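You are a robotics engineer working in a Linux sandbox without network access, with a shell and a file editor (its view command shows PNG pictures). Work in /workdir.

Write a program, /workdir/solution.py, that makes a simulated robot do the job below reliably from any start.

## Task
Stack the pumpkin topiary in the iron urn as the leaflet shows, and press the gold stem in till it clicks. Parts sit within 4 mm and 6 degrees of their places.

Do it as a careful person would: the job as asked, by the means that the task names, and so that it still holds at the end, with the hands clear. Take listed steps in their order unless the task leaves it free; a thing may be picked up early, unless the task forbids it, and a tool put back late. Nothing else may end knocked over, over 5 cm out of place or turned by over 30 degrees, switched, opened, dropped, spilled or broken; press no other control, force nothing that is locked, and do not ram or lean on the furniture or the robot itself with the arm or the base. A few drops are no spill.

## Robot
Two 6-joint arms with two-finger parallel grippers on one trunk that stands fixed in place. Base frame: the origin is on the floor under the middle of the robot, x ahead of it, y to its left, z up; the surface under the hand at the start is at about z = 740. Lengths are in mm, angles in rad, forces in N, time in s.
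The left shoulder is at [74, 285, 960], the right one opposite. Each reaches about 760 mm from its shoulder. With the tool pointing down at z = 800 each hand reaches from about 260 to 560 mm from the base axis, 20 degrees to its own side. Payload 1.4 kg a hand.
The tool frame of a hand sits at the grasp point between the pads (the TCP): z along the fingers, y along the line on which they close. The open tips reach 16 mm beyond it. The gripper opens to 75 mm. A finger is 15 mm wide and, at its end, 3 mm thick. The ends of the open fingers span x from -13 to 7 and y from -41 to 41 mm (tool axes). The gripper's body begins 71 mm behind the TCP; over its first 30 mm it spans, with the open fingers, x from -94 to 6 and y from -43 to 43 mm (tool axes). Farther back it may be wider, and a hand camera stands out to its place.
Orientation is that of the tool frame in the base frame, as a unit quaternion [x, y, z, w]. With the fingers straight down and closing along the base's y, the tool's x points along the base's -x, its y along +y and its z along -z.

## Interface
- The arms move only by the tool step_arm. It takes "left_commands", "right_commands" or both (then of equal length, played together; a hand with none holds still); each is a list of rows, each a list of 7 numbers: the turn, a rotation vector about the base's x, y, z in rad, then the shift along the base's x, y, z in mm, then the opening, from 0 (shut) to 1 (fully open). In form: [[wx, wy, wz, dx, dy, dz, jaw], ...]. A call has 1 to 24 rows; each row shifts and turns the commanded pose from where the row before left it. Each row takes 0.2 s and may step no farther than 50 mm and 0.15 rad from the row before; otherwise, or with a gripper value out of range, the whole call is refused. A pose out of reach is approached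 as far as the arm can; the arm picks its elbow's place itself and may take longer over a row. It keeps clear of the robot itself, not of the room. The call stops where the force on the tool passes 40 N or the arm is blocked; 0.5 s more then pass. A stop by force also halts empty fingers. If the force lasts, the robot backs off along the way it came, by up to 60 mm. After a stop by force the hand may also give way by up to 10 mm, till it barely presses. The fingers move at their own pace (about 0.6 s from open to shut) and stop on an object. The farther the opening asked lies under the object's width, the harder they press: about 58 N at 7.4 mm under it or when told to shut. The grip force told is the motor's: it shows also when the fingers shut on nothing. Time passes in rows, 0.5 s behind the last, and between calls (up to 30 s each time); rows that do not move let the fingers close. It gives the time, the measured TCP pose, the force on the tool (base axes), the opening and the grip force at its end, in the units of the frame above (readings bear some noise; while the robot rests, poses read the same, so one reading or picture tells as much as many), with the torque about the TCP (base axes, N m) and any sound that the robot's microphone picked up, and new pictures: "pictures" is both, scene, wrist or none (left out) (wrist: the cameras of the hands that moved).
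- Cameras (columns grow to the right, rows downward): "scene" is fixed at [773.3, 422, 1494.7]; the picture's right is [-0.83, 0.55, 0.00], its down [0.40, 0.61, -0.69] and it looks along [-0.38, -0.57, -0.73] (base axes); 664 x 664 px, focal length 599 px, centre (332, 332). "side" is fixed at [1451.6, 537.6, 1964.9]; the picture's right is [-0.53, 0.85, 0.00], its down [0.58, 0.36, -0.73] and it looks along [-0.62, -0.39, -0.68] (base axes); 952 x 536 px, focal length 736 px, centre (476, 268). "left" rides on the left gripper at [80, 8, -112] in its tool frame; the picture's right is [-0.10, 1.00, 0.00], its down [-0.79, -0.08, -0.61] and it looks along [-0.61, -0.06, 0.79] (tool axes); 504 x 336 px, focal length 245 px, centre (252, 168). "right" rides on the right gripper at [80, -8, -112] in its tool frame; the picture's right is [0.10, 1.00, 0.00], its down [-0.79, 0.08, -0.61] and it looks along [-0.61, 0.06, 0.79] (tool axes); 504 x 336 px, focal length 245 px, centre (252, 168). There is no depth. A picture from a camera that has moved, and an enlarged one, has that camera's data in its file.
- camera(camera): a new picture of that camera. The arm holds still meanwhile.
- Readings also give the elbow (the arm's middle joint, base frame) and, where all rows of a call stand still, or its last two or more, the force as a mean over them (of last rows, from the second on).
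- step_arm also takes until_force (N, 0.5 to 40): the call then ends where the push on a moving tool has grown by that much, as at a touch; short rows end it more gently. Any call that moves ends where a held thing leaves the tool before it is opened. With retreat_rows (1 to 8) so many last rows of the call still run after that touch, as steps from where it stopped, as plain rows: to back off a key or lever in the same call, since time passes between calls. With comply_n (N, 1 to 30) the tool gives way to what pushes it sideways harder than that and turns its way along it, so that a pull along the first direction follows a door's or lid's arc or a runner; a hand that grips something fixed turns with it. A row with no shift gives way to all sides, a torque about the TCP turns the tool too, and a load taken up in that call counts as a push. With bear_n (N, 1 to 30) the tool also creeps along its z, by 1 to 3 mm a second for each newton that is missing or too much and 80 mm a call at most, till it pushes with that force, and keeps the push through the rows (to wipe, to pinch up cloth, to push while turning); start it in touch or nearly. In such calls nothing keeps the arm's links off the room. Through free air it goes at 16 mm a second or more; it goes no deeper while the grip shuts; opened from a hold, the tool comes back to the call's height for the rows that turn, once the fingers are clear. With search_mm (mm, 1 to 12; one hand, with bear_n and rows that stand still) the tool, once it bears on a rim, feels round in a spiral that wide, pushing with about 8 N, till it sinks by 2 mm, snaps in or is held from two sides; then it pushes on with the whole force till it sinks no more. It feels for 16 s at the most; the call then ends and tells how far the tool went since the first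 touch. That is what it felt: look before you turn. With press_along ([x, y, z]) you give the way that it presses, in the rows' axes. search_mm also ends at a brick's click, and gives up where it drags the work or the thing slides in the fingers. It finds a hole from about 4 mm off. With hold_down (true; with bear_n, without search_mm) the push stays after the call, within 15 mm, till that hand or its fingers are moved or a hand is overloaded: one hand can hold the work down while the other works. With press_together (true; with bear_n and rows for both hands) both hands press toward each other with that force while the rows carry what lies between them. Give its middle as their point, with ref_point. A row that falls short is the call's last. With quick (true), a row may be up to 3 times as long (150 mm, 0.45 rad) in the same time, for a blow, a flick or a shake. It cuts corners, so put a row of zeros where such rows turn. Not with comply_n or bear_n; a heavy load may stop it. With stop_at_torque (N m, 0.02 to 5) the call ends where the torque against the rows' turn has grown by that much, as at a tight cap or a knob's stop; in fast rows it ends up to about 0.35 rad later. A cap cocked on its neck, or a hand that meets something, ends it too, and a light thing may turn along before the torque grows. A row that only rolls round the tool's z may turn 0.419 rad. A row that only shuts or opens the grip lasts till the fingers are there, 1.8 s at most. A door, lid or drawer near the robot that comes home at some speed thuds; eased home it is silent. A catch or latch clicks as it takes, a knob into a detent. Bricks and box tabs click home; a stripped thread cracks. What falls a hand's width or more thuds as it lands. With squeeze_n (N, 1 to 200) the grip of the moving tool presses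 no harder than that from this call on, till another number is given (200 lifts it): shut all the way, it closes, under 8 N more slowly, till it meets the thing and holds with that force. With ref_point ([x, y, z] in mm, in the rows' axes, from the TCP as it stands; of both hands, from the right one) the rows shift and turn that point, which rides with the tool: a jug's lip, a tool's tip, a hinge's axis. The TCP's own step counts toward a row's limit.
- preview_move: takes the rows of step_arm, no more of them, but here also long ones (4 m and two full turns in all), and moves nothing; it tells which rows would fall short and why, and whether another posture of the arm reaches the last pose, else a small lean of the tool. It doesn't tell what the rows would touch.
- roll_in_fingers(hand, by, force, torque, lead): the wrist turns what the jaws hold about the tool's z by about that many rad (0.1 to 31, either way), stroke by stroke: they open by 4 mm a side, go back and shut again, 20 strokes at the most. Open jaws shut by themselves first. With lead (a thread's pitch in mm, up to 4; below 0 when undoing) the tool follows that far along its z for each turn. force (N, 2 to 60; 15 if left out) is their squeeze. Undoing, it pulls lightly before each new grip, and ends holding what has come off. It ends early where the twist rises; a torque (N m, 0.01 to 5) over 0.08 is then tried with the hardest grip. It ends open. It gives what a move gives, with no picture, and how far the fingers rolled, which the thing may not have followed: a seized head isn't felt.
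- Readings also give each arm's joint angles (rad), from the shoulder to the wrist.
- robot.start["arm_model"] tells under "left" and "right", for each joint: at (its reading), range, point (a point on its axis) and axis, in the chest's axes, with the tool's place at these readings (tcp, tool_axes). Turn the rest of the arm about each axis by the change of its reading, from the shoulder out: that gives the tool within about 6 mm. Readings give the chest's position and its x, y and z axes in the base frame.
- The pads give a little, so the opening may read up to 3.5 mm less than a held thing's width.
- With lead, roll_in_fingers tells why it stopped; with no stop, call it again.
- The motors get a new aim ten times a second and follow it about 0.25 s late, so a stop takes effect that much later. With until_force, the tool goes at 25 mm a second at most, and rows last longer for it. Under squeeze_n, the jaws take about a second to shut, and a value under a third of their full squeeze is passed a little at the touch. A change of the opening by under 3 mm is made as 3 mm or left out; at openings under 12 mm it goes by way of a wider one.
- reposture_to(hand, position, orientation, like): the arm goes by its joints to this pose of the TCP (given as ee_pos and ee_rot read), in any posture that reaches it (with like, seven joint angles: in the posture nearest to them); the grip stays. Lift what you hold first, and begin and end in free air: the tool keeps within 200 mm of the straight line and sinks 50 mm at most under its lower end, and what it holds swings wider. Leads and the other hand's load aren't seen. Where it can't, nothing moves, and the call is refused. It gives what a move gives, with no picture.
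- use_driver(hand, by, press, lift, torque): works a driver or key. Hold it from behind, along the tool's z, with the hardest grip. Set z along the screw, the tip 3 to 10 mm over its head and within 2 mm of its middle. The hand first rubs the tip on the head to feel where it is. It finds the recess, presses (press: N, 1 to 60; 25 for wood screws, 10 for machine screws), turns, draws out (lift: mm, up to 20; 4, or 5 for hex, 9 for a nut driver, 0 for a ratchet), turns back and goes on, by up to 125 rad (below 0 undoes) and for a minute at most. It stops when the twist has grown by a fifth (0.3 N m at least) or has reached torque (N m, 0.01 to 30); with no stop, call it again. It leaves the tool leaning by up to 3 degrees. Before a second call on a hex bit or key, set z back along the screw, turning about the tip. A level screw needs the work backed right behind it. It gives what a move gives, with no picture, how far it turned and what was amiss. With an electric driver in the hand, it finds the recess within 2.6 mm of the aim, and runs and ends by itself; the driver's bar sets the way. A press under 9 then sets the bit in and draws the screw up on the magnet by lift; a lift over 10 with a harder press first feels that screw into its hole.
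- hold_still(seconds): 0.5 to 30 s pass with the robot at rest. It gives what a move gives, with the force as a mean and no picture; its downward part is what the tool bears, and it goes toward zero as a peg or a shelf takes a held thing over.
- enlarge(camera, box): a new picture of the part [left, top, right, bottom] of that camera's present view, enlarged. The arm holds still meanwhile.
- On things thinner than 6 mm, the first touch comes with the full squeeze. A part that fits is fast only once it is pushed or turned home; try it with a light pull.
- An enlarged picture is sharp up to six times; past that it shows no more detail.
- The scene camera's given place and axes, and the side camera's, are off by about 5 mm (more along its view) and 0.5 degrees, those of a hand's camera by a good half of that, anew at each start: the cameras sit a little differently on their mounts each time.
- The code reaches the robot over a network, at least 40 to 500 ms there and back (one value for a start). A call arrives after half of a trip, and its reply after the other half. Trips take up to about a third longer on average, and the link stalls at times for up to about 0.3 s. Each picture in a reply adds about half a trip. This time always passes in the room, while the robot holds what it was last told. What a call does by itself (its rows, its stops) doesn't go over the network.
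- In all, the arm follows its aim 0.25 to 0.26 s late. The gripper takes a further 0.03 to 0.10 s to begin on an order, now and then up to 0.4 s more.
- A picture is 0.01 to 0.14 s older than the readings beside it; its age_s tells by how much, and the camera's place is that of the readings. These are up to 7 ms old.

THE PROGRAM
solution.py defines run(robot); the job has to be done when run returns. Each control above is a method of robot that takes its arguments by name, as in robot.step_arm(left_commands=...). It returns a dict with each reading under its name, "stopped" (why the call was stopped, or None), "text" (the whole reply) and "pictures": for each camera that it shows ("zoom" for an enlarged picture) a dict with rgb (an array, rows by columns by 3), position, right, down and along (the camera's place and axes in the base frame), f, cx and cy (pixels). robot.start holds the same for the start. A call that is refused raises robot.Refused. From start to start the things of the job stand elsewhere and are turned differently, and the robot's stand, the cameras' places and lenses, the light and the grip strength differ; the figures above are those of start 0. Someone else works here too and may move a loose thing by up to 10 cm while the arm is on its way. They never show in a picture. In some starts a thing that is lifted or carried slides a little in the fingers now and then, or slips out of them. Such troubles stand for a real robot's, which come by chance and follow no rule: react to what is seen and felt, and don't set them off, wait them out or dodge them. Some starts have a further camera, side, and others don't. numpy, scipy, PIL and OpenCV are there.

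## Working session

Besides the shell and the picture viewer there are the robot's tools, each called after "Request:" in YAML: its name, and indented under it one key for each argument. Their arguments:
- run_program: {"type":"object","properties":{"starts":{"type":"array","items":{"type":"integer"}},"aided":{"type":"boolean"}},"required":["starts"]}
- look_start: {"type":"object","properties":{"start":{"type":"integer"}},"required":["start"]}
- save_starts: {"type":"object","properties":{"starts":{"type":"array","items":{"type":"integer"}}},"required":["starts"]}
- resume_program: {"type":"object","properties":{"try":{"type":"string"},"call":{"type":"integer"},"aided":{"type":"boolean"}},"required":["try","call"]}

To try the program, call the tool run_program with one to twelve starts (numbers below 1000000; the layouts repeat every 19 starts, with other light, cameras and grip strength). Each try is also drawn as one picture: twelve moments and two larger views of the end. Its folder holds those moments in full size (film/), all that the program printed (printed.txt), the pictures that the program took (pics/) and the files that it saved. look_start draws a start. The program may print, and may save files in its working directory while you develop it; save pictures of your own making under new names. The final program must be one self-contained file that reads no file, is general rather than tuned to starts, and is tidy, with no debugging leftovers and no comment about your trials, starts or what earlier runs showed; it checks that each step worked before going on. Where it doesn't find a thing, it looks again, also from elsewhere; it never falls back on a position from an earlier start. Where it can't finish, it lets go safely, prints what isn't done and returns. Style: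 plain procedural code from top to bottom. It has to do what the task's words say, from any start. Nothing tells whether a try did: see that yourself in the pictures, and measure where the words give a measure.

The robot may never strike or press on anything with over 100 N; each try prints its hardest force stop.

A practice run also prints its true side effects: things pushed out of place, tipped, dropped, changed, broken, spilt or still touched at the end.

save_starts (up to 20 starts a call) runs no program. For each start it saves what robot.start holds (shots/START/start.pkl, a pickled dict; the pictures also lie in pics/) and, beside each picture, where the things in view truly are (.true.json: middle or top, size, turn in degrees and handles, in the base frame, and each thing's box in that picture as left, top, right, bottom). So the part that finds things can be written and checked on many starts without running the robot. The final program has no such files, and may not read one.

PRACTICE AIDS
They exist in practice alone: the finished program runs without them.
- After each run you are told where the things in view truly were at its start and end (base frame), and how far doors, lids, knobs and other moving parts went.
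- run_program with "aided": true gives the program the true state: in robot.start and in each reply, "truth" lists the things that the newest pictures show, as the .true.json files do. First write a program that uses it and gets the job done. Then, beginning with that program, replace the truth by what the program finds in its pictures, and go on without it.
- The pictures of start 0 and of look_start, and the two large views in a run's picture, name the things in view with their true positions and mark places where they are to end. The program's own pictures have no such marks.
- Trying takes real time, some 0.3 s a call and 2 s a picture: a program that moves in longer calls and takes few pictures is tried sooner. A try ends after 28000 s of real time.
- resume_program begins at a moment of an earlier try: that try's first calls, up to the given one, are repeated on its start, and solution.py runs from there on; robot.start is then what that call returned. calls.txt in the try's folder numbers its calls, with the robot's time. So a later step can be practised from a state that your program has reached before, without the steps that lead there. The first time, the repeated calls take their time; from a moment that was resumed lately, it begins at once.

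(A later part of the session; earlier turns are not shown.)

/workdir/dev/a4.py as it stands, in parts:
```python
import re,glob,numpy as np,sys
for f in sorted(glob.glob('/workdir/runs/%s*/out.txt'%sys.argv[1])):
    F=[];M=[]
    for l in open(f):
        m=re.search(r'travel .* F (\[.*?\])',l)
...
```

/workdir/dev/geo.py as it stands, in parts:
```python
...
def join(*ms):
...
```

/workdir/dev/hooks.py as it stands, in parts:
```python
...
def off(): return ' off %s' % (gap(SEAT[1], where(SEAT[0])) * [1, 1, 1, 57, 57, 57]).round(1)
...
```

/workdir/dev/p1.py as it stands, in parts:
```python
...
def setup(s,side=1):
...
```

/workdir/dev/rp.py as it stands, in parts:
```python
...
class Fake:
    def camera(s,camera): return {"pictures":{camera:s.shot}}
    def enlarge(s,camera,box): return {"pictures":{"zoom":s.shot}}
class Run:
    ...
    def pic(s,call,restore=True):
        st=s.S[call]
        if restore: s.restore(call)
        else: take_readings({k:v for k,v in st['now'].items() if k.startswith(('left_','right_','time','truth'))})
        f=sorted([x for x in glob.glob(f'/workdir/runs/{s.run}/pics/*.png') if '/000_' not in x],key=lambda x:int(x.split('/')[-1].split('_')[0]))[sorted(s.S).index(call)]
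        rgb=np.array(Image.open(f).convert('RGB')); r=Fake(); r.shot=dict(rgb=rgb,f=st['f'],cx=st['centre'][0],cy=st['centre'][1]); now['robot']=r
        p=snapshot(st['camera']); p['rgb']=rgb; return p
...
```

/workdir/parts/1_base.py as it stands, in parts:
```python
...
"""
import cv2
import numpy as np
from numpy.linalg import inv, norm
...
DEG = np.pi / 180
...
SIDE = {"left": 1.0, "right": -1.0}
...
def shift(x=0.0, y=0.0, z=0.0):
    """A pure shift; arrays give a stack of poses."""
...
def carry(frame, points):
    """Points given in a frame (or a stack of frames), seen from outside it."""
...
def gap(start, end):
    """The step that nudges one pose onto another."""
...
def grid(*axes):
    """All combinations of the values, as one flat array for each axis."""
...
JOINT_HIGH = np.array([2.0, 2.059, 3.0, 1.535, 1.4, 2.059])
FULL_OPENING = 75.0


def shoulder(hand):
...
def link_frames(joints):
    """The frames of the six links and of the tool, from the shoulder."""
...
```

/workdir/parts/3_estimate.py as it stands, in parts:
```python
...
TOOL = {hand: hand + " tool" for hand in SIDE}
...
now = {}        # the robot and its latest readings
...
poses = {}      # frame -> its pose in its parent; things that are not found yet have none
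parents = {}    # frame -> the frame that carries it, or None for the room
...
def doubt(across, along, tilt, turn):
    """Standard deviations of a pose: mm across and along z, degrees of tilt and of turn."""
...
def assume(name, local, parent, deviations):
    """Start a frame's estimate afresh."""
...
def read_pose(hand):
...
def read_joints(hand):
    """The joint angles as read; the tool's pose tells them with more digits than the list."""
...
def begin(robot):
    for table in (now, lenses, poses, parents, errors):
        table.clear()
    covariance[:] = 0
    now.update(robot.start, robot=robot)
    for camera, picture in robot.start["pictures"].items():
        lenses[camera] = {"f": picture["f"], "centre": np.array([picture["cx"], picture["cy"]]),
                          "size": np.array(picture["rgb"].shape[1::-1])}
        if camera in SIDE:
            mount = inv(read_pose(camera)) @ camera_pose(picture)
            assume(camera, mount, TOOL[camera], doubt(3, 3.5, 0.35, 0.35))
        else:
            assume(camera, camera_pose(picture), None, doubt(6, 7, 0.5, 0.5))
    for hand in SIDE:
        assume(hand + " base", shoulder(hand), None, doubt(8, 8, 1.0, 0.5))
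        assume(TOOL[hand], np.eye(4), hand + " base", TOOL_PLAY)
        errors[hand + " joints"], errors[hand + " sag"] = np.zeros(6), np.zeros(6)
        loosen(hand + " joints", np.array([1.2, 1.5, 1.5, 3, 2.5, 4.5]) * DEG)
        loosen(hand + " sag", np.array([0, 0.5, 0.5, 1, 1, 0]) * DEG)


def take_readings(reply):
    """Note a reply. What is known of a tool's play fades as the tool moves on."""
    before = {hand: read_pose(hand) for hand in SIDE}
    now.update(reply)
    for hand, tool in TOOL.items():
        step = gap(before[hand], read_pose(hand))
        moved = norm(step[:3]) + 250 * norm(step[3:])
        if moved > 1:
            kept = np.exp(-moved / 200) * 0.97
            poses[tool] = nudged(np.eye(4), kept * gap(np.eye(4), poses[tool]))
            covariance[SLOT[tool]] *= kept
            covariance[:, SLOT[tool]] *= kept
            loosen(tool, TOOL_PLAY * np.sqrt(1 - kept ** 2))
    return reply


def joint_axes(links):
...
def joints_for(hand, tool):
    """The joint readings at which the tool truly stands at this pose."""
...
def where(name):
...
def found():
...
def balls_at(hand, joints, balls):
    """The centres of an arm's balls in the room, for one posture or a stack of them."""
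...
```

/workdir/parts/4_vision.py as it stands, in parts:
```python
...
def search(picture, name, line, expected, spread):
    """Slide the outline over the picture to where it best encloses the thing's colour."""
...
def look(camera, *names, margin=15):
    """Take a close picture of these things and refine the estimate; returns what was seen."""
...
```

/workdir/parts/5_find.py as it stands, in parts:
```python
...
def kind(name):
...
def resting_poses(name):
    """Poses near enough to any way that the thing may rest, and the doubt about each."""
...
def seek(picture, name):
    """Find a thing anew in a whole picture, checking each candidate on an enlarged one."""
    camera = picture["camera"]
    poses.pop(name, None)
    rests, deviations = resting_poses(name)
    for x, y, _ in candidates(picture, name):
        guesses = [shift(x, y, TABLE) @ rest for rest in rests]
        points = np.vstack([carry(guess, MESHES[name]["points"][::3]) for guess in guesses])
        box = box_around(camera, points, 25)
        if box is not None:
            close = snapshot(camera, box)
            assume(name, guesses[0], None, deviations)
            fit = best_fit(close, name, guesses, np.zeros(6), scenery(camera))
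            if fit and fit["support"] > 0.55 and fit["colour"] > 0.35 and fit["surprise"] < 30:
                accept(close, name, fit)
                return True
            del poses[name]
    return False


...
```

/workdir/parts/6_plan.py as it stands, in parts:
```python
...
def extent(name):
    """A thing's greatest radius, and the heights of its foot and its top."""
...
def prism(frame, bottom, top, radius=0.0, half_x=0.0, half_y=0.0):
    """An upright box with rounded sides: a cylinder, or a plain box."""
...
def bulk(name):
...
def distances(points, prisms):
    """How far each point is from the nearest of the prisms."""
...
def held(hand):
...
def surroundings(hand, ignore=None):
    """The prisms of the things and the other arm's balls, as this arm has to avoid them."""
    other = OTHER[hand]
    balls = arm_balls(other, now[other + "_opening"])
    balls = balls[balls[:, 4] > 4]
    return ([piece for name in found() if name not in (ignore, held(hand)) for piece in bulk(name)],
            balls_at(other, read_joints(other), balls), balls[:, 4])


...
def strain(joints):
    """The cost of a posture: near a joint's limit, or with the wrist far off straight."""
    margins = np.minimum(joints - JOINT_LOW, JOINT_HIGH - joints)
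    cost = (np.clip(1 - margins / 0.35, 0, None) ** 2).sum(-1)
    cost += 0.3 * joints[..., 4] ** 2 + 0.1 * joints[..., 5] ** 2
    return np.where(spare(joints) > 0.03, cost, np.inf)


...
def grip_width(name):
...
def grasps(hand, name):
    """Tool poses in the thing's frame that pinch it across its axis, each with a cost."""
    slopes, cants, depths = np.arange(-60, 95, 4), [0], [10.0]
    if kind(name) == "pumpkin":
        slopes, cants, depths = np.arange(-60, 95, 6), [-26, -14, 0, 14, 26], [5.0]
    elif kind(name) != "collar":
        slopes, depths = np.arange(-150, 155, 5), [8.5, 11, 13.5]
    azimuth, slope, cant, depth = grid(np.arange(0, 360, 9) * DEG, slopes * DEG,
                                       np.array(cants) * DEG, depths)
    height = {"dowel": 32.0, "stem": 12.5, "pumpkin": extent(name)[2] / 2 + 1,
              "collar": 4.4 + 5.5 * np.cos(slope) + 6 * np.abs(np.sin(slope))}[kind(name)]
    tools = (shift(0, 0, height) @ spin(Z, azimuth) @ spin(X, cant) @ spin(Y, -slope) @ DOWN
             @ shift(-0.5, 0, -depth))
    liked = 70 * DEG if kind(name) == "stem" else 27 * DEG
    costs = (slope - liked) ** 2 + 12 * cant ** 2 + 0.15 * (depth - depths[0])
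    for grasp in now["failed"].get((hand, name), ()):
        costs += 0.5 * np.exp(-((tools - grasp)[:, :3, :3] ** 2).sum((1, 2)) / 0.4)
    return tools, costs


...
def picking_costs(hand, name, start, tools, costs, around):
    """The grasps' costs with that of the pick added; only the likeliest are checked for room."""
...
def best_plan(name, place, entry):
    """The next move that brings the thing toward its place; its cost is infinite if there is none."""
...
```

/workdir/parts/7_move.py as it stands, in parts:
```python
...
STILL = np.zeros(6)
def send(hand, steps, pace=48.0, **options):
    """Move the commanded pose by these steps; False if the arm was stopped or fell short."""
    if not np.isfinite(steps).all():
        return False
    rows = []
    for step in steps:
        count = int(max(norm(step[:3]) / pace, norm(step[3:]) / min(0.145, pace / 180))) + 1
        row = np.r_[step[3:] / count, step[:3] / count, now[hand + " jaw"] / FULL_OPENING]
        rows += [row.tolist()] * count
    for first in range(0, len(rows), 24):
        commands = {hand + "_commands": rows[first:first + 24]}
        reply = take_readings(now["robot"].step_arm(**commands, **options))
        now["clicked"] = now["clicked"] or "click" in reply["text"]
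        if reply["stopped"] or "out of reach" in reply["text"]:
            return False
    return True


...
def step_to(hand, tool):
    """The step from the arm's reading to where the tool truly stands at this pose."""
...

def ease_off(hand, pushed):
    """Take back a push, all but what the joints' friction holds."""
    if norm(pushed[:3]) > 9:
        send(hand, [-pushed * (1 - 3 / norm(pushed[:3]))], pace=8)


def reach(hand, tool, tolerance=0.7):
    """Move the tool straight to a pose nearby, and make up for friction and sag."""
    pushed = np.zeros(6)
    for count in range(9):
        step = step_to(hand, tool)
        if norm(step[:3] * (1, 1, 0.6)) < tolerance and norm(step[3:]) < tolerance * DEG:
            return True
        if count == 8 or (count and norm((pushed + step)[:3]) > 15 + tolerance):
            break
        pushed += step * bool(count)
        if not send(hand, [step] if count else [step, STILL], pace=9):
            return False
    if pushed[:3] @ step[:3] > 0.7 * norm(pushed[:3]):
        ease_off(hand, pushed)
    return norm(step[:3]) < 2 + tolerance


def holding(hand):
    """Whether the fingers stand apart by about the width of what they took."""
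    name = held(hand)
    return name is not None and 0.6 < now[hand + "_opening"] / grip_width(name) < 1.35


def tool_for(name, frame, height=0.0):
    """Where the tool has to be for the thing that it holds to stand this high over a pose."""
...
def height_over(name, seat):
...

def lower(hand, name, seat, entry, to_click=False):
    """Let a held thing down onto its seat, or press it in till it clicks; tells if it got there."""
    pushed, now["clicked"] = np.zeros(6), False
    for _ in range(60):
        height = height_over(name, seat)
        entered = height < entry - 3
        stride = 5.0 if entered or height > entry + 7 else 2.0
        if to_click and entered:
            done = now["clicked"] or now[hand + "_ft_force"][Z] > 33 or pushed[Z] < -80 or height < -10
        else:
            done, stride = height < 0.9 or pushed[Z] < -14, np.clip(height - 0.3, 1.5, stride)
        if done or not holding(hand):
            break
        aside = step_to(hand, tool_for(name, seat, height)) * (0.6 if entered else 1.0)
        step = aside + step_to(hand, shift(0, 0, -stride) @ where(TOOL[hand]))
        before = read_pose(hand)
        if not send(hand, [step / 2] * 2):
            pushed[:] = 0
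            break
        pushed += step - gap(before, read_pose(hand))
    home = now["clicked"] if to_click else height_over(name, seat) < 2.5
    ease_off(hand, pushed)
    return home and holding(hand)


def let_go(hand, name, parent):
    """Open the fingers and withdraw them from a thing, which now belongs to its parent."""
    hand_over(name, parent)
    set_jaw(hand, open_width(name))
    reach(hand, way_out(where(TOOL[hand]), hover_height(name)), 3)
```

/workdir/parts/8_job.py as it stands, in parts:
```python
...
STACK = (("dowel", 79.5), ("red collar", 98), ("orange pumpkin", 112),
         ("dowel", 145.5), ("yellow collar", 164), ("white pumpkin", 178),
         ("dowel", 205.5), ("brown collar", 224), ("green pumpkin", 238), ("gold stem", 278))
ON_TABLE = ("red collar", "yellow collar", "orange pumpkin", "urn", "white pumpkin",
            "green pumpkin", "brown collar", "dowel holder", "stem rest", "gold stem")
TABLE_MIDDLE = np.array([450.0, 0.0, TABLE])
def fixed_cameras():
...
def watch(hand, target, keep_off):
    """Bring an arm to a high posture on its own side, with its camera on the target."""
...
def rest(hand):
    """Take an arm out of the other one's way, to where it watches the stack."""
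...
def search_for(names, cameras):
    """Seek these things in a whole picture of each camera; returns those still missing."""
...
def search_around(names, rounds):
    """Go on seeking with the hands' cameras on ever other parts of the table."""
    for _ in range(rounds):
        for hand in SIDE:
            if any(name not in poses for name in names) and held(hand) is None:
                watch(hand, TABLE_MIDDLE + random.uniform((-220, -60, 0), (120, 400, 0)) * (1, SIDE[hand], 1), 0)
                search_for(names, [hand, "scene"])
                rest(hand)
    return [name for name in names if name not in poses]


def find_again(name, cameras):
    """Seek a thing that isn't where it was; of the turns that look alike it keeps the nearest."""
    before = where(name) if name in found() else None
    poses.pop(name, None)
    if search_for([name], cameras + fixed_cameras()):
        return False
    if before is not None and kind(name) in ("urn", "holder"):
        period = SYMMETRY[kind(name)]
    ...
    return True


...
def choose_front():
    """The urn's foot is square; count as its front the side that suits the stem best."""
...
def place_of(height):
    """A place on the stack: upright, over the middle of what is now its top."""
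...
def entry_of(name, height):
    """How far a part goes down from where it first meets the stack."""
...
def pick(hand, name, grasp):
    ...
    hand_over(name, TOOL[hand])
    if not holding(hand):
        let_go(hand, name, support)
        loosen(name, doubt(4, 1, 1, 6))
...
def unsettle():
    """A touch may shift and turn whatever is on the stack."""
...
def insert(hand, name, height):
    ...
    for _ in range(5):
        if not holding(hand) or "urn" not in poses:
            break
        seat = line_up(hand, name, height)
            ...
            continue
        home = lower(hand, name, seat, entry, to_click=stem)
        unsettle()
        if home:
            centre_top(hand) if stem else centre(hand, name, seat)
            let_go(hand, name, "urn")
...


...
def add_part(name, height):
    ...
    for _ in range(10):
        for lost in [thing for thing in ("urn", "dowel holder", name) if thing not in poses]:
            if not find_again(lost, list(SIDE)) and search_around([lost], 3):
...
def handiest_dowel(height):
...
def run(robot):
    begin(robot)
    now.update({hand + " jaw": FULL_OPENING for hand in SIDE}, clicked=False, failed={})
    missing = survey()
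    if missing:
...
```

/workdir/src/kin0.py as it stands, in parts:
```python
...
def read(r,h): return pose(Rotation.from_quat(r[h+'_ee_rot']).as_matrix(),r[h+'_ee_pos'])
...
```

```bash
cd /workdir && python - <<'E'
import re
def sub(f,a,b):
    s=open(f).read(); assert s.count(a)==1,(f,a,s.count(a)); open(f,'w').write(s.replace(a,b))
# sound
sub('parts/3_estimate.py','''    now.update(reply)
''','''    now.update(reply)
    now["clicked"] |= bool(re.search("heard:.*(snap|click)", reply["text"]))
''')
sub('parts/3_estimate.py','now.update(robot.start, robot=robot)','now.update(robot.start, robot=robot, clicked=False, failed={})\n    now.update({hand + " jaw": FULL_OPENING for hand in SIDE})')
sub('parts/8_job.py','''    now.update({hand + " jaw": FULL_OPENING for hand in SIDE}, clicked=False, failed={})
''','')
sub('parts/1_base.py','import cv2\n','import re\n\nimport cv2\n')
sub('parts/7_move.py','''        now["clicked"] = now["clicked"] or "click" in reply["text"]
''','')
sub('parts/1_base.py','FULL_OPENING = 75.0\n','JOINT_STIFFNESS = np.array([80, 80, 80, 10, 10, 10]) * 1000.0     # N mm per rad\nFULL_OPENING = 75.0\n')
s=open('parts/7_move.py').read()
a=s.index('def lower('); b=s.index('def let_go(')
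s=s[:a]+'''def lower(hand, name, seat, entry):
    """Let a held thing down onto its seat, till it is there or rests on something."""
    pushed = np.zeros(6)
    for _ in range(40):
        height = height_over(name, seat)
        if height < 0.9 or overdone(hand, pushed, 17) or not holding(hand):
            break
        entered = height < entry - 3
        stride = np.clip(height - 0.3, 1.5, 5.0 if entered or height > entry + 7 else 2.0)
        aside = step_to(hand, tool_for(name, seat, height)) * (0.6 if entered else 1.0)
        step = aside + step_to(hand, shift(0, 0, -stride) @ where(TOOL[hand]))
        before = read_pose(hand)
        if not send(hand, [step / 2] * 2):
            return
        pushed += step - gap(before, read_pose(hand))
    ease_off(hand, pushed)


def press(hand, name, seat):
    """Push a held thing straight down, ever harder, till it clicks; then ease off.

    The joints are soft, so each is commanded past its reading by just what its load bends it.
    """
    joints = read_joints(hand)
    links = link_frames(joints)
    arms = carry(links[6], [poses[name][:3, 3]]) - links[:6, :3, 3]
    per_newton = -np.cross(joint_axes(links), arms)[:, Z] / JOINT_STIFFNESS
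    beyond, steps = np.zeros(6), []
    for _ in range(20):
        if now["clicked"] or now[hand + "_ft_force"][Z] > 30 or not holding(hand):
            break
        aim = joints_for(hand, tool_for(name, seat, height_over(name, seat)))
        before = link_frames(joints + beyond)[6]
        beyond += 1.5 * per_newton + 0.25 * np.nan_to_num(aim - read_joints(hand))
        steps.append(gap(before, link_frames(joints + beyond)[6]))
        if not send(hand, steps[-1:], pace=6):
            return
    send(hand, [-step for step in steps[::-1]] + [STILL], pace=12)


'''+s[b:]
s=s.replace('''def ease_off(hand''','''def overdone(hand, pushed, limit):
    """Whether the command is farther ahead of the tool than friction in the joints explains."""
    return norm(pushed[:3]) > (limit if norm(now[hand + "_ft_force"]) < 6 else 11)


def ease_off(hand''')
s=s.replace('(count and norm((pushed + step)[:3]) > 15 + tolerance)','(count and overdone(hand, pushed + step, 26))')
s=s.replace('for count in range(9):','for count in range(10):').replace('count == 8','count == 9')
open('parts/7_move.py','w').write(s)
sub('parts/8_job.py','''        home = lower(hand, name, seat, entry, to_click=stem)
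        unsettle()
        if home:
''','''        now["clicked"] = False
        lower(hand, name, seat, entry)
        if stem and height_over(name, seat) < 5:
            press(hand, name, seat)
        unsettle()
        if now["clicked"] if stem else holding(hand) and height_over(name, seat) < 2.5:
''')
# other arm
sub('parts/6_plan.py','''    balls = balls[balls[:, 4] > 4]
    return ([piece for name in found() if name not in (ignore, held(hand)) for piece in bulk(name)],
            balls_at(other, read_joints(other), balls), balls[:, 4])''','''    balls = balls[(balls[:, 4] > 4) | (balls[:, 3] > 10)]
    return ([piece for name in found() if name not in (ignore, held(hand)) for piece in bulk(name)],
            balls_at(other, read_joints(other), balls), balls[:, 4] + 20)''')
sub('parts/6_plan.py','''    """The cost of a posture: near a joint's limit, or with the wrist far off straight."""''','''    """The cost of a posture: near a joint's limit, swung aside, stretched or with a bent wrist."""''')
sub('parts/6_plan.py','''    cost += 0.3 * joints[..., 4] ** 2 + 0.1 * joints[..., 5] ** 2
''','''    cost += joints ** 2 @ (0.15, 0, 0, 0, 0.3, 0.1) + 0.4 * np.minimum(joints[..., 2] - 1.3, 0) ** 2
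''')
# stem grasps
sub('parts/6_plan.py','''    azimuth, slope, cant, depth = grid(np.arange(0, 360, 9) * DEG, slopes * DEG,
                                       np.array(cants) * DEG, depths)
    height = {"dowel": 32.0, "stem": 12.5, "pumpkin": extent(name)[2] / 2 + 1,
''','''    rises = [0, 4] if kind(name) == "stem" else [0]
    azimuth, slope, cant, depth, rise = grid(np.arange(0, 360, 9) * DEG, slopes * DEG,
                                             np.array(cants) * DEG, depths, rises)
    height = {"dowel": 32.0, "stem": 12.5 + rise, "pumpkin": extent(name)[2] / 2 + 1,
''')
sub('parts/6_plan.py','''    costs = (slope - liked) ** 2 + 12 * cant ** 2 + 0.15 * (depth - depths[0])
''','''    costs = (slope - liked) ** 2 + 12 * cant ** 2 + 0.15 * (depth - depths[0]) + 0.05 * rise
    if kind(name) == "stem":
        pad = np.linspace([(6.6, 0, 15), (0, 0, 15), (-6.8, 0, 14)],
                          [(6.6, 0, -12), (-11, 0, -12), (-29, 0, -12)], 10).reshape(-1, 3)
        flange = [prism(shift(), -11, 3.5, 9.7)]
        costs += 3 * np.clip(1 - distances(carry(tools, pad), flange).min(1) / 3, 0, 1) ** 2
        costs[distances(carry(tools, pad), flange).min(1) < 0.5] = np.inf
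''')
# seek
sub('parts/5_find.py','''            if fit and fit["support"] > 0.55 and fit["colour"] > 0.35 and fit["surprise"] < 30:
''','''            if (fit and fit["support"] > needed and fit["colour"] > 0.35 and fit["share"] > 0.55
                    and fit["surprise"] < 30):
''')
sub('parts/5_find.py','''    rests, deviations = resting_poses(name)
    for x''','''    rests, deviations = resting_poses(name)
    needed = {"holder": 0.8, "rest": 0.7, "dowel": 0.65, "stem": 0.58}.get(kind(name), 0.5)
    for x''')
E
grep -n "lower(" parts/*.py; python dev/p1.py $(seq 0 9) > /tmp/pa.txt 2>&1 &
cd /workdir; python dev/p1.py $(seq 10 18) > /tmp/pb.txt 2>&1; wait; cat /tmp/pa.txt /tmp/pb.txt | sed 's/\[array.*\]  / /' | cut -c1-250
```

```text
parts/7_move.py:100:def lower(hand, name, seat, entry):
parts/8_job.py:165:    lower(hand, name, shift(0, 0, drop) @ spot, -9)
parts/8_job.py:266:        lower(hand, name, seat, entry)
Traceback (most recent call last):
  File "/workdir/dev/p1.py", line 26, in <module>
    setup(s);out=[];t0=time.time();PATHS.clear()
    ~~~~~^^^
  File "/workdir/dev/p1.py", line 4, in setup
    R=Fake(load_start(s));begin(R);pic=snapshot('scene');ev=leaflet_evidence(pic,places)
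                                       ~~~~~~~~^^^^^^^^^
  File "/workdir/parts/4_vision.py", line 13, in snapshot
    shot = take_readings(now["robot"].camera(camera=camera))["pictures"][camera]
           ~~~~~~~~~~~~~^^^^^^^^^^^^^^^^^^^^^^^^^^^^^^^^^^^^
  File "/workdir/parts/3_estimate.py", line 80, in take_readings
    now["clicked"] |= bool(re.search("heard:.*(snap|click)", reply["text"]))
                                                             ~~~~~^^^^^^^^
KeyError: 'text'
Traceback (most recent call last):
  File "/workdir/dev/p1.py", line 26, in <module>
    setup(s);out=[];t0=time.time();PATHS.clear()
    ~~~~~^^^
  File "/workdir/dev/p1.py", line 4, in setup
    R=Fake(load_start(s));begin(R);pic=snapshot('scene');ev=leaflet_evidence(pic,places)
                                       ~~~~~~~~^^^^^^^^^
  File "/workdir/parts/4_vision.py", line 13, in snapshot
    shot = take_readings(now["robot"].camera(camera=camera))["pictures"][camera]
           ~~~~~~~~~~~~~^^^^^^^^^^^^^^^^^^^^^^^^^^^^^^^^^^^^
  File "/workdir/parts/3_estimate.py", line 80, in take_readings
    now["clicked"] |= bool(re.search("heard:.*(snap|click)", reply["text"]))
                                                             ~~~~~^^^^^^^^
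KeyError: 'text'
```

```bash
cd /workdir && grep -n "pictures" dev/lib.py dev/rp.py | cut -c1-200; sed -i 's/return {"pictures"/return {"text":"","pictures"/; s/take_readings({k:v for k,v in st/take_readings({"text":""}|{k:v for k,v in st/' dev/rp.py; sed -i "s/return {\"pictures\"/return {\"text\":\"\",\"pictures\"/; s/return {'pictures'/return {'text':'','pictures'/" dev/lib.py
python - <<'E'
def sub(f,a,b):
    s=open(f).read(); assert s.count(a)==1,(f,a,s.count(a)); open(f,'w').write(s.replace(a,b))
sub('parts/8_job.py','''    poses.pop(name, None)
    if search_for([name], cameras + fixed_cameras()):
        return False
''','''    poses.pop(name, None)
    if search_for([name], cameras + fixed_cameras()):
        return name == "urn" and find_stack(before)
''')
sub('parts/8_job.py','''def find_again(name''','''def find_stack(before):
    """The urn's moss, by which it is sought, may be covered: look for the stack near where it was."""
    assume("urn", before, None, doubt(30, 0.15, 0.15, 12))
    parts = ["urn"] + [name for name in found() if parents[name] == "urn"]
    return any([look(camera, *parts, margin=100) & set(parts) for camera in lenses])


def find_again(name''')
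sub('parts/8_job.py','''    for hand in SIDE:
        rest(hand)
    for hand in SIDE:
        watch(hand, TABLE_MIDDLE''','''    for hand in SIDE:
        rest(hand)
    search_for(ON_TABLE, fixed_cameras())
    for hand in SIDE:
        watch(hand, TABLE_MIDDLE''')
sub('parts/8_job.py','''        if not holding(hand) or "urn" not in poses:
''','''        if not holding(hand):
''')
sub('parts/8_job.py','''("urn", "dowel holder", name)''','''("dowel holder", name)''')
E
(python dev/p1.py $(seq 0 9) > /tmp/pa.txt 2>&1 &
python dev/p1.py $(seq 10 18) > /tmp/pb.txt 2>&1; wait); cat /tmp/pa.txt /tmp/pb.txt | sed 's/\[array.*\]  / /' | cut -c1-250
```

```text
dev/lib.py:16:    """replays start pictures; enlarge is an upsampled crop"""
dev/lib.py:18:    def camera(s,camera): s.last=s.start['pictures'][camera];return dict(pictures={camera:s.last})
dev/lib.py:20:        p=s.start['pictures'][camera];k=2;l,t,r,b=box;s.n+=1
dev/lib.py:22:        return dict(pictures={'zoom':s.last})
dev/rp.py:10:    def camera(s,camera): return {"pictures":{camera:s.shot}}
dev/rp.py:11:    def enlarge(s,camera,box): return {"pictures":{"zoom":s.shot}}
Traceback (most recent call last):
  File "/workdir/dev/p1.py", line 26, in <module>
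    setup(s);out=[];t0=time.time();PATHS.clear()
    ~~~~~^^^
  File "/workdir/dev/p1.py", line 4, in setup
    R=Fake(load_start(s));begin(R);pic=snapshot('scene');ev=leaflet_evidence(pic,places)
                                       ~~~~~~~~^^^^^^^^^
  File "/workdir/parts/4_vision.py", line 13, in snapshot
    shot = take_readings(now["robot"].camera(camera=camera))["pictures"][camera]
           ~~~~~~~~~~~~~^^^^^^^^^^^^^^^^^^^^^^^^^^^^^^^^^^^^
  File "/workdir/parts/3_estimate.py", line 80, in take_readings
    now["clicked"] |= bool(re.search("heard:.*(snap|click)", reply["text"]))
                                                             ~~~~~^^^^^^^^
KeyError: 'text'
Traceback (most recent call last):
  File "/workdir/dev/p1.py", line 26, in <module>
    setup(s);out=[];t0=time.time();PATHS.clear()
    ~~~~~^^^
  File "/workdir/dev/p1.py", line 4, in setup
    R=Fake(load_start(s));begin(R);pic=snapshot('scene');ev=leaflet_evidence(pic,places)
                                       ~~~~~~~~^^^^^^^^^
  File "/workdir/parts/4_vision.py", line 13, in snapshot
    shot = take_readings(now["robot"].camera(camera=camera))["pictures"][camera]
           ~~~~~~~~~~~~~^^^^^^^^^^^^^^^^^^^^^^^^^^^^^^^^^^^^
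  File "/workdir/parts/3_estimate.py", line 80, in take_readings
    now["clicked"] |= bool(re.search("heard:.*(snap|click)", reply["text"]))
                                                             ~~~~~^^^^^^^^
KeyError: 'text'
```

```bash
cd /workdir && sed -i "s/return dict(pictures=/return dict(text='',pictures=/" dev/lib.py
(python dev/p1.py $(seq 0 9) > /tmp/pa.txt 2>&1 &
python dev/p1.py $(seq 10 18) > /tmp/pb.txt 2>&1; wait); cat /tmp/pa.txt /tmp/pb.txt | sed 's/\[array.*\]  / /' | cut -c1-250
```

```text
0 [True, True] [346. -91.]  11s fir r0.2/14 | red r0.2/32 | ora r0.1/29 | sec r0.5/4 | yel r0.2/44 | whi r0.4/11 | thi r2.0/25 | bro r0.1/27 | gre r0.2/24 | gol r1.4/90 22232232232332232232332232332233
1 [True, True] [424.  82.]  22s thi r0.1/29 | red l0.2/44 | ora r0.1/36 | sec r0.2/35 | yel l0.1/27 | whi l0.7/18 | fir r0.2/40 | bro l0.1/27 | gre l0.2/36 | gol ---- 22232232232232232332232232332
2 [True, True] [406.  93.]  12s thi r0.1/29 | red l0.1/27 | ora r0.2/36 | fir l0.2/25 | yel l0.1/32 | whi r0.2/36 | sec l0.2/29 | bro l0.0/27 | gre r0.2/42 | gol r1.2/90 22232232232332232232332232232232
3 [True, True] [632.   3.]  16s sec r0.3/45 | red l0.3/44 | ora r0.3/48 | fir r0.3/50 | yel l0.4/48 | whi r0.6/54 | thi r0.6/54 | bro l2.7/52 | gre l1.5/55 | gol r3.1/100 22232232232232232232232232352232
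4 [True, True] [317. 115.]  17s fir l0.2/25 | red l0.1/27 | ora r0.2/29 | sec l0.2/25 | yel l0.1/27 | whi l0.1/29 | thi r0.2/29 | bro l0.1/27 | gre r0.4/29 | gol r5.4/100 r1.0/90 22232232232332232222232232232222233
5 [True, True] [334. 111.]  16s thi r0.2/25 | red l0.1/27 | ora r0.2/29 | sec r0.2/29 | yel l0.1/27 | whi l0.2/18 | fir l0.2/19 | bro l0.1/27 | gre l0.1/29 | gol l2.7/119 l0.9/90 22232232222232232332332232232332232
6 [True, True] [437.  42.]  22s thi r0.1/25 | red l0.1/24 | ora r0.1/29 | sec r0.1/29 | yel l0.1/27 | whi r0.2/29 | fir r0.2/35 | bro l0.1/27 | gre r0.2/36 | gol ---- 22232232232232232232232232232
7 [True, True] [469.  87.]  11s thi r0.1/35 | red l0.1/27 | ora r0.1/36 | sec r0.2/40 | yel l0.1/27 | whi l0.1/29 | fir r0.3/45 | bro l0.1/32 | gre l0.4/48 | gol r1.3/90 22232232222232232332232232342232
8 [True, True] [352.  31.]  20s thi r0.1/25 | red l0.1/27 | ora r0.1/36 | sec r0.2/25 | yel l0.1/24 | whi l0.1/29 | fir r0.2/35 | bro l0.1/27 | gre l0.1/29 | gol l2.8/100 22232232222232232232232232232433
9 [True, True] [377.   9.]  12s fir r0.2/25 | red l0.2/15 | ora r0.1/24 | sec r0.2/19 | yel l0.1/27 | whi l0.1/29 | thi r0.7/29 | bro l0.2/24 | gre l0.1/29 | gol l2.2/90 22232232232232232232232232232332
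10 [True, True] [570.   2.]  14s thi r0.1/35 | red l0.1/40 | ora r0.2/42 | sec r0.3/40 | yel l0.2/44 | whi r0.3/42 | fir r0.5/45 | bro l0.4/44 | gre r0.3/48 | gol r4.3/110 r0.9/90 22222232232232232232232232232222232
11 [True, True] [467. 272.]  16s fir l0.2/40 | red l0.1/27 | ora r2.1/60 | sec l0.2/29 | yel l0.0/27 | whi l0.2/42 | thi l0.3/40 | bro l0.0/27 | gre l0.2/42 | gol r3.9/59 r1.2/90 22232332222332232322332332322232232
12 [True, True] [515.  83.]  14s sec l0.2/25 | red l0.2/19 | ora r0.2/42 | fir l0.3/45 | yel l0.1/32 | whi l0.1/36 | thi r0.5/45 | bro l0.1/36 | gre l0.2/36 | gol l2.4/85 22332232232242232232232232232342
13 [True, True] [464.  65.]  13s thi r0.2/29 | red l0.2/27 | ora r0.1/36 | sec r0.2/35 | yel l0.1/36 | whi l0.1/24 | fir r0.3/40 | bro l0.1/32 | gre l0.1/29 | gol l1.3/75 22232232232232232232232232232362
14 [True, True] [407.  23.]  29s thi r0.1/25 | red l0.1/27 | ora r2.5/60 l0.1/29 | sec r0.1/25 | yel l1.2/19 | whi r0.1/29 | fir r0.1/29 | bro l0.1/27 | gre l0.1/29 | gol ---- 22232242233232232232232232232232
15 [True, True] [640. 107.]  19s fir l0.3/45 | red l0.1/40 | ora r2.1/60 | sec l0.4/54 | yel l0.2/44 | whi l0.3/48 | thi l0.6/54 | bro l0.3/48 | gre l0.5/48 | gol r3.0/119 l1.0/90 22232232232342232232452232232222233
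16 [True, True] [481. -14.]  10s thi r0.1/25 | red l0.1/27 | ora r0.2/48 | sec r0.1/29 | yel l0.1/36 | whi l0.1/36 | fir r0.1/35 | bro l0.1/40 | gre l0.2/48 | gol r1.3/95 22232232222232232232232232232233
17 [True, True] [559.  27.] [array([376., 344., 990.]), array([ 405., -293.,  990.])]
 left [-0.03  0.05  1.98  0.44 -0.71 -0.9 ] [-1.21  0.84  1.42  0.1   0.1   0.1 ]
109.0 [ 1.  0.  0. 66. 45.] [  83.  299. 1026.]
108.0 [ 1.  0.  0. 66. 45.] [  88.  296. 1025.]
103.0 [ 6.   -3.5  38.85 13.5   1.8 ] [507. 137. 952.]
67.0 [ 6.   -3.5  38.85 13.5   1.8 ] [507.  96. 939.]
39.0 [ 6.    5.   38.85 13.5   1.8 ] [501.  60. 919.]
36.0 [ 6.    5.   38.85 13.5   1.8 ] [491.  16. 905.]
3.0 [  6.   -82.   -51.45 -66.    17.  ] [ 394.  -77. 1005.]
-29.0 [  6.   -82.   -51.45 -66.    17.  ] [ 374. -121.  990.]
-37.0 [  3.  45.   0. -74.  45.] [ 370.  -81. 1055.]
-62.0 [  3.  45.   0. -74.  45.] [ 334. -123. 1039.]
-29.0 [  3.  45.   0. -74.  45.] [ 293. -161. 1022.]
25.0 [  3.  45.   0. -74.  45.] [ 247. -193. 1005.]
  22s fir r0.2/35 | red l0.1/36 | ora r0.1/42 | thi l0.4/45 PATH011 | yel l0.1/40 | whi l0.3/42 | sec l0.5/50 | bro l0.2/44 | gre l0.3/48 | gol l1.4/90 22232232232022232232342232252352
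18 [True, True] [483. 184.]  18s fir l0.1/25 | red l0.0/27 | ora r0.3/48 | sec l0.2/40 | yel l0.1/40 | whi r0.7/54 | thi l0.4/54 | bro l0.5/44 | gre l0.1/36 | gol l3.7/85 22232232222332232232342332332352
```

```bash
cd /workdir && python - <<'E'
def sub(f,a,b):
    s=open(f).read(); assert s.count(a)==1,(f,a,s.count(a)); open(f,'w').write(s.replace(a,b))
sub('parts/6_plan.py','rises = [0, 4] if','rises = [-10.5, 0, 4] if')
sub('parts/6_plan.py',''' + 0.05 * rise
    if kind(name) == "stem":
        pad = np.linspace([(6.6, 0, 15), (0, 0, 15), (-6.8, 0, 14)],
                          [(6.6, 0, -12), (-11, 0, -12), (-29, 0, -12)], 10).reshape(-1, 3)
        flange = [prism(shift(), -11, 3.5, 9.7)]
        costs += 3 * np.clip(1 - distances(carry(tools, pad), flange).min(1) / 3, 0, 1) ** 2
        costs[distances(carry(tools, pad), flange).min(1) < 0.5] = np.inf
''','''
    if kind(name) == "stem":
        # Either the pads keep clear of the flange or, just to move the stem, they take it by that.
        pad = np.linspace([(6.6, 0, 15), (0, 0, 15), (-6.8, 0, 14)],
                          [(6.6, 0, -12), (-11, 0, -12), (-29, 0, -12)], 10).reshape(-1, 3)
        room = distances(carry(tools, pad), [prism(shift(), -11, 3.5, 9.7)]).min(1)
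        by_neck = np.where(room > 0.5, 0.05 * rise + 2 * np.clip(1 - room / 2.5, 0, 1) ** 2, np.inf)
        costs += np.where(rise < 0, 5, by_neck)
''')
sub('parts/7_move.py','''    return name is not None and 0.6 < now[hand + "_opening"] / grip_width(name) < 1.35''',
'''    return name is not None and 0.6 * grip_width(name) < now[hand + "_opening"] < grip_width(name) + 7''')
sub('parts/8_job.py','''        if not holding(hand):
            break
        seat =''','''        if not holding(hand) or (stem and now[hand + "_opening"] > grip_width(name) + 1):
            break
        seat =''')
E
cat > /tmp/p2.py <<'E'
exec(open('/workdir/dev/p1.py').read().split("if __name__")[0])
_s=surroundings
for s in map(int,sys.argv[1:]):
  for mode in (0,1):
    setup(s);out=[]; surroundings=_s
    ok=[rest(h) for h in SIDE]
    if mode: surroundings=lambda h,i=None:(lambda r:(r[0],r[1][:1]+5000,r[2][:1]))(_s(h,i))
    choose_front()
    for n,z in STACK:
        if n=='dowel': n=handiest_dowel(z)
        c,h,g,spot=best_plan(n,place_of(z),entry_of(n,z))
        out.append('%s %s%.1f%s'%(n[:3],h[0],c,'*'*(spot is not None)+('/%d@%d'%(np.degrees(np.arccos(-g[2,2])),(g[:3,3]+10*g[:3,2])[2]) if n=='gold stem' else '')) if h and c<99 else '----')
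        assume(n,shift(0,0,z),'urn',doubt(1,1,1,1))
    print(s,mode,' | '.join(out),flush=True)
E
(python /tmp/p2.py $(seq 0 9) > /tmp/pa.txt 2>&1 &
python /tmp/p2.py $(seq 10 18) > /tmp/pb.txt 2>&1; wait); cat /tmp/pa.txt /tmp/pb.txt | cut -c1-250
```

```text
0 0 fir r0.2 | red r0.2 | ora r0.1 | sec r0.5 | yel r0.2 | whi r0.4 | thi r2.0 | bro r0.1 | gre r0.2 | gol r1.4/90@13
0 1 fir r0.2 | red r0.2 | ora r0.1 | sec r0.5 | yel r0.2 | whi r0.4 | thi r2.0 | bro r0.1 | gre r0.2 | gol r1.4/90@13
1 0 thi r0.1 | red l0.2 | ora r0.1 | sec r0.2 | yel l0.1 | whi l0.7 | fir r0.2 | bro l0.1 | gre l0.2 | gol l9.4*/100@0
1 1 thi r0.1 | red l0.2 | ora r0.1 | sec r0.2 | yel l0.1 | whi l0.7 | fir l0.2 | bro l0.1 | gre l0.2 | gol l9.9*/100@0
2 0 thi r0.1 | red l0.1 | ora r0.2 | sec r0.2 | yel l0.1 | whi r0.2 | fir r0.2 | bro l0.0 | gre r0.2 | gol r1.2/90@13
2 1 thi r0.1 | red l0.1 | ora r0.2 | fir l0.2 | yel l0.1 | whi r0.2 | sec l0.2 | bro l0.0 | gre r0.2 | gol r1.2/90@13
3 0 sec r0.3 | red l0.3 | ora r0.3 | fir r0.3 | yel l0.4 | whi r0.6 | thi r0.6 | bro l2.7 | gre l1.5 | gol r2.6*/119@15
3 1 sec r0.3 | red l0.3 | ora r0.3 | fir r0.3 | yel l0.4 | whi r0.6 | thi l0.5 | bro l2.7 | gre l1.5 | gol r3.0*/119@15
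4 0 fir l0.2 | red l0.1 | ora r0.2 | thi r0.2 | yel l0.1 | whi l0.1 | sec r0.3 | bro l0.1 | gre r0.4 | gol r5.3/100@12
4 1 fir l0.2 | red l0.1 | ora r0.2 | sec l0.2 | yel l0.1 | whi l0.1 | thi l0.2 | bro l0.1 | gre l0.3 | gol r5.3/100@12
5 0 thi r0.2 | red l0.1 | ora r0.2 | fir l0.2 | yel l0.1 | whi l0.2 | sec l0.2 | bro l0.1 | gre l0.1 | gol r2.3*/115@15
5 1 thi r0.2 | red l0.1 | ora r0.2 | fir l0.2 | yel l0.1 | whi l0.2 | sec l0.2 | bro l0.1 | gre l0.1 | gol r3.1*/115@15
6 0 thi r0.1 | red l0.1 | ora r0.1 | sec r0.1 | yel l0.1 | whi r0.2 | fir r0.2 | bro l0.1 | gre r0.2 | gol r9.2*/100@1
6 1 thi r0.1 | red l0.1 | ora r0.1 | sec r0.1 | yel l0.1 | whi r0.2 | fir r0.2 | bro l0.1 | gre r0.2 | gol r6.1*/115@2
7 0 thi r0.1 | red l0.1 | ora r0.1 | sec r0.2 | yel l0.1 | whi l0.1 | fir r0.3 | bro l0.1 | gre l0.2 | gol r1.3/90@13
7 1 thi r0.1 | red l0.1 | ora r0.1 | fir l0.2 | yel l0.1 | whi l0.1 | sec l0.2 | bro l0.1 | gre l0.2 | gol r1.3/90@13
8 0 thi r0.1 | red l0.1 | ora r0.1 | sec r0.2 | yel l0.1 | whi l0.1 | fir r0.2 | bro l0.1 | gre l0.1 | gol r2.0/100@16
8 1 thi r0.1 | red l0.1 | ora r0.1 | sec r0.2 | yel l0.1 | whi l0.1 | fir r0.2 | bro l0.1 | gre l0.1 | gol r2.0/100@16
9 0 fir r0.2 | red l0.2 | ora r0.1 | sec r0.2 | yel l0.1 | whi l0.1 | thi r0.7 | bro l0.2 | gre l0.1 | gol l2.2/90@13
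9 1 fir r0.2 | red l0.2 | ora r0.1 | sec r0.2 | yel l0.1 | whi l0.1 | thi l0.5 | bro l0.2 | gre l0.1 | gol l2.2/90@13
10 0 thi r0.1 | red l0.1 | ora r0.2 | sec r0.3 | yel l0.2 | whi r0.3 | fir l0.4 | bro l0.4 | gre r0.3 | gol r4.1*/140@1
10 1 thi r0.1 | red l0.1 | ora r0.2 | sec r0.3 | yel l0.2 | whi r0.3 | fir l0.4 | bro l0.4 | gre r0.3 | gol r3.9*/140@1
11 0 fir l0.2 | red l0.1 | ora r2.1 | sec l0.5 | yel l0.0 | whi l0.2 | thi l1.6 | bro l0.0 | gre r0.9* | gol r3.1*/59@13
11 1 fir l0.1 | red l0.1 | ora r2.1 | sec l0.2 | yel l0.0 | whi l0.2 | thi l0.2 | bro l0.0 | gre l0.2 | gol r3.4*/59@13
12 0 sec l0.2 | red l0.2 | ora r0.2 | fir l0.2 | yel l0.1 | whi l0.1 | thi l0.3 | bro l0.1 | gre l0.2 | gol l2.4/85@13
12 1 thi l0.2 | red l0.2 | ora l0.2 | sec l0.2 | yel l0.1 | whi l0.1 | fir l0.3 | bro l0.1 | gre l0.2 | gol l2.4/85@13
13 0 thi r0.2 | red l0.2 | ora r0.1 | sec r0.2 | yel l0.1 | whi l0.1 | fir r0.3 | bro l0.1 | gre l0.1 | gol l1.2/75@13
13 1 thi r0.2 | red l0.2 | ora r0.1 | fir l0.2 | yel l0.1 | whi l0.1 | sec l0.2 | bro l0.1 | gre l0.1 | gol l1.2/75@13
14 0 thi r0.1 | red l0.1 | ora r2.3* | sec r0.1 | yel l1.2 | whi r0.1 | fir r0.1 | bro l0.1 | gre l0.1 | ----
14 1 thi r0.1 | red l0.1 | ora r2.2* | sec r0.1 | yel l1.2 | whi r0.1 | fir r0.1 | bro l0.1 | gre l0.1 | ----
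15 0 fir l0.2 | red l0.1 | ora r2.1 | sec l0.3 | yel l0.2 | whi l0.3 | thi l0.4 | bro l0.3 | gre l0.5 | gol r3.2*/119@15
15 1 fir l0.2 | red l0.1 | ora r2.1 | sec l0.3 | yel l0.2 | whi l0.3 | thi l0.4 | bro l0.3 | gre l0.5 | gol r3.2*/119@15
16 0 thi r0.1 | red l0.1 | ora r0.2 | sec r0.1 | yel l0.1 | whi l0.1 | fir r0.1 | bro l0.1 | gre l0.2 | gol r1.1/95@12
16 1 thi r0.1 | red l0.1 | ora r0.2 | sec r0.1 | yel l0.1 | whi l0.1 | fir r0.1 | bro l0.1 | gre l0.2 | gol r1.1/95@12
17 0 fir r0.2 | red l0.1 | ora r0.1 | sec l0.3 | yel l0.1 | whi l0.3 | thi l0.4 | bro l0.2 | gre l0.3 | gol l1.4/90@13
17 1 fir r0.2 | red l0.1 | ora r0.1 | sec l0.3 | yel l0.1 | whi l0.3 | thi l0.4 | bro l0.2 | gre l0.3 | gol l1.4/90@13
18 0 fir l0.1 | red l0.0 | ora r0.3 | sec l0.2 | yel l0.1 | whi r0.7 | thi l0.7 | bro l0.5 | gre l0.1 | gol l3.7/85@13
18 1 fir l0.1 | red l0.0 | ora r0.3 | sec l0.2 | yel l0.1 | whi r0.7 | thi l0.2 | bro l0.5 | gre l0.1 | gol l3.7/85@13
```

```bash
cd /workdir && cat > /tmp/p3.py <<'E'
exec(open('/workdir/dev/p1.py').read().split("if __name__")[0])
for s in map(int,sys.argv[1:]):
    setup(s); n='gold stem'; T=where(n); [rest(h) for h in SIDE]
    others=[p for o in found() if o!=n for p in bulk(o)]
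    o='%d stem %s axis %s room %.0f'%(s,T[:3,3].round(),T[:3,2],distances(T[None,:3,3],others)[0])
    for h in SIDE:
        d=T[:2,3]-shoulder(h)[:2,3]; rel=np.degrees((np.arctan2(T[1,2],T[0,2])-np.arctan2(d[1],d[0])+np.pi)%(2*np.pi)-np.pi)
        tools,costs=grasps(h,n); c=picking_costs(h,n,T,tools,0*np.where(np.isfinite(costs),0,0)+np.where(np.isfinite(costs),0,np.inf),surroundings(h,n))
        c2=picking_costs(h,n,T,tools,np.zeros(len(costs)),surroundings(h,n))
        o+='  | %s r %.0f rel %.0f  best %.1f n %d (any %.1f)'%(h,norm(d),rel,c.min(),np.isfinite(c).sum(),c2.min())
    print(o)
E
python /tmp/p3.py $(seq 0 18)
```

```text
0 stem [ 337. -289.  750.] axis [ 0.94 -0.2  -0.27] room 86  | left r 651 rel 53  best inf n 0 (any inf)  | right r 277 rel -14  best 0.1 n 223 (any 0.1)
1 stem [563. -40. 750.] axis [ 0.18  0.95 -0.27] room 56  | left r 607 rel 113  best 1.2 n 28 (any 1.2)  | right r 566 rel 52  best 0.3 n 47 (any 0.3)
2 stem [ 460. -309.  750.] axis [-0.41  0.87 -0.27] room 74  | left r 728 rel 172  best inf n 0 (any inf)  | right r 400 rel 116  best 0.2 n 310 (any 0.2)
3 stem [ 607. -251.  750.] axis [ 0.17  0.95 -0.27] room 81  | left r 776 rel 125  best inf n 0 (any inf)  | right r 549 rel 75  best 0.6 n 140 (any 0.6)
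4 stem [604. -40. 750.] axis [ 0.45 -0.85 -0.27] room 61  | left r 642 rel -30  best 1.9 n 4 (any 1.9)  | right r 603 rel -88  best 3.3 n 35 (any 3.3)
5 stem [478. -29. 750.] axis [ 0.96  0.08 -0.27] room 76  | left r 532 rel 43  best 0.3 n 82 (any 0.3)  | right r 498 rel -28  best 0.1 n 98 (any 0.1)
6 stem [605. -62. 750.] axis [ 0.63 -0.73 -0.27] room 23  | left r 654 rel -15  best 1.5 n 11 (any 1.4)  | right r 595 rel -73  best 2.3 n 32 (any 2.3)
7 stem [561. -65. 750.] axis [ 0.22 -0.94 -0.27] room 58  | left r 620 rel -41  best 3.0 n 7 (any 2.5)  | right r 553 rel -102  best 0.7 n 143 (any 0.7)
8 stem [ 261. -118.  750.] axis [ 0.96  0.1  -0.27] room 42  | left r 464 rel 70  best 2.3 n 18 (any 2.3)  | right r 271 rel -36  best 0.6 n 27 (any 0.6)
9 stem [491. -70. 750.] axis [ 0.08  0.96 -0.27] room 87  | left r 568 rel 126  best 0.6 n 39 (any 0.6)  | right r 489 rel 57  best 0.2 n 157 (any 0.2)
10 stem [ 616. -173.  750.] axis [ 0.03  0.96 -0.27] room 59  | left r 730 rel 128  best inf n 0 (any inf)  | right r 570 rel 75  best 1.0 n 63 (any 1.0)
11 stem [ 681. -241.  750.] axis [-0.75  0.61 -0.27] room 56  | left r 823 rel -178  best inf n 0 (any inf)  | right r 623 rel 136  best 0.6 n 25 (any 0.6)
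12 stem [399.  -0. 750.] axis [-0.95 -0.15 -0.27] room 61  | left r 453 rel -129  best 0.2 n 76 (any 0.2)  | right r 452 rel 148  best 0.2 n 86 (any 0.2)
13 stem [365.  92. 750.] axis [ 0.22  0.94 -0.27] room 53  | left r 369 rel 111  best 0.4 n 253 (any 0.4)  | right r 497 rel 25  best 0.5 n 47 (any 0.5)
14 stem [632. -27. 750.] axis [ 0.44  0.86 -0.27] room 64  | left r 659 rel 93  best inf n 0 (any inf)  | right r 634 rel 37  best 0.5 n 14 (any 0.5)
15 stem [519.   6. 750.] axis [-0.35  0.9  -0.27] room 101  | left r 545 rel 144  best 0.2 n 67 (any 0.2)  | right r 551 rel 77  best 0.7 n 142 (any 0.7)
16 stem [ 453. -363.  750.] axis [ 0.95  0.13 -0.27] room 80  | left r 770 rel 67  best inf n 0 (any inf)  | right r 398 rel 17  best 0.1 n 188 (any 0.1)
17 stem [443.  74. 750.] axis [ 0.02 -0.96 -0.27] room 59  | left r 445 rel -58  best 0.2 n 219 (any 0.2)  | right r 535 rel -133  best 0.3 n 70 (any 0.3)
18 stem [394. 178. 750.] axis [ 0.23  0.94 -0.27] room 39  | left r 356 rel 96  best 0.3 n 179 (any 0.3)  | right r 584 rel 21  best 0.6 n 25 (any 0.6)
```

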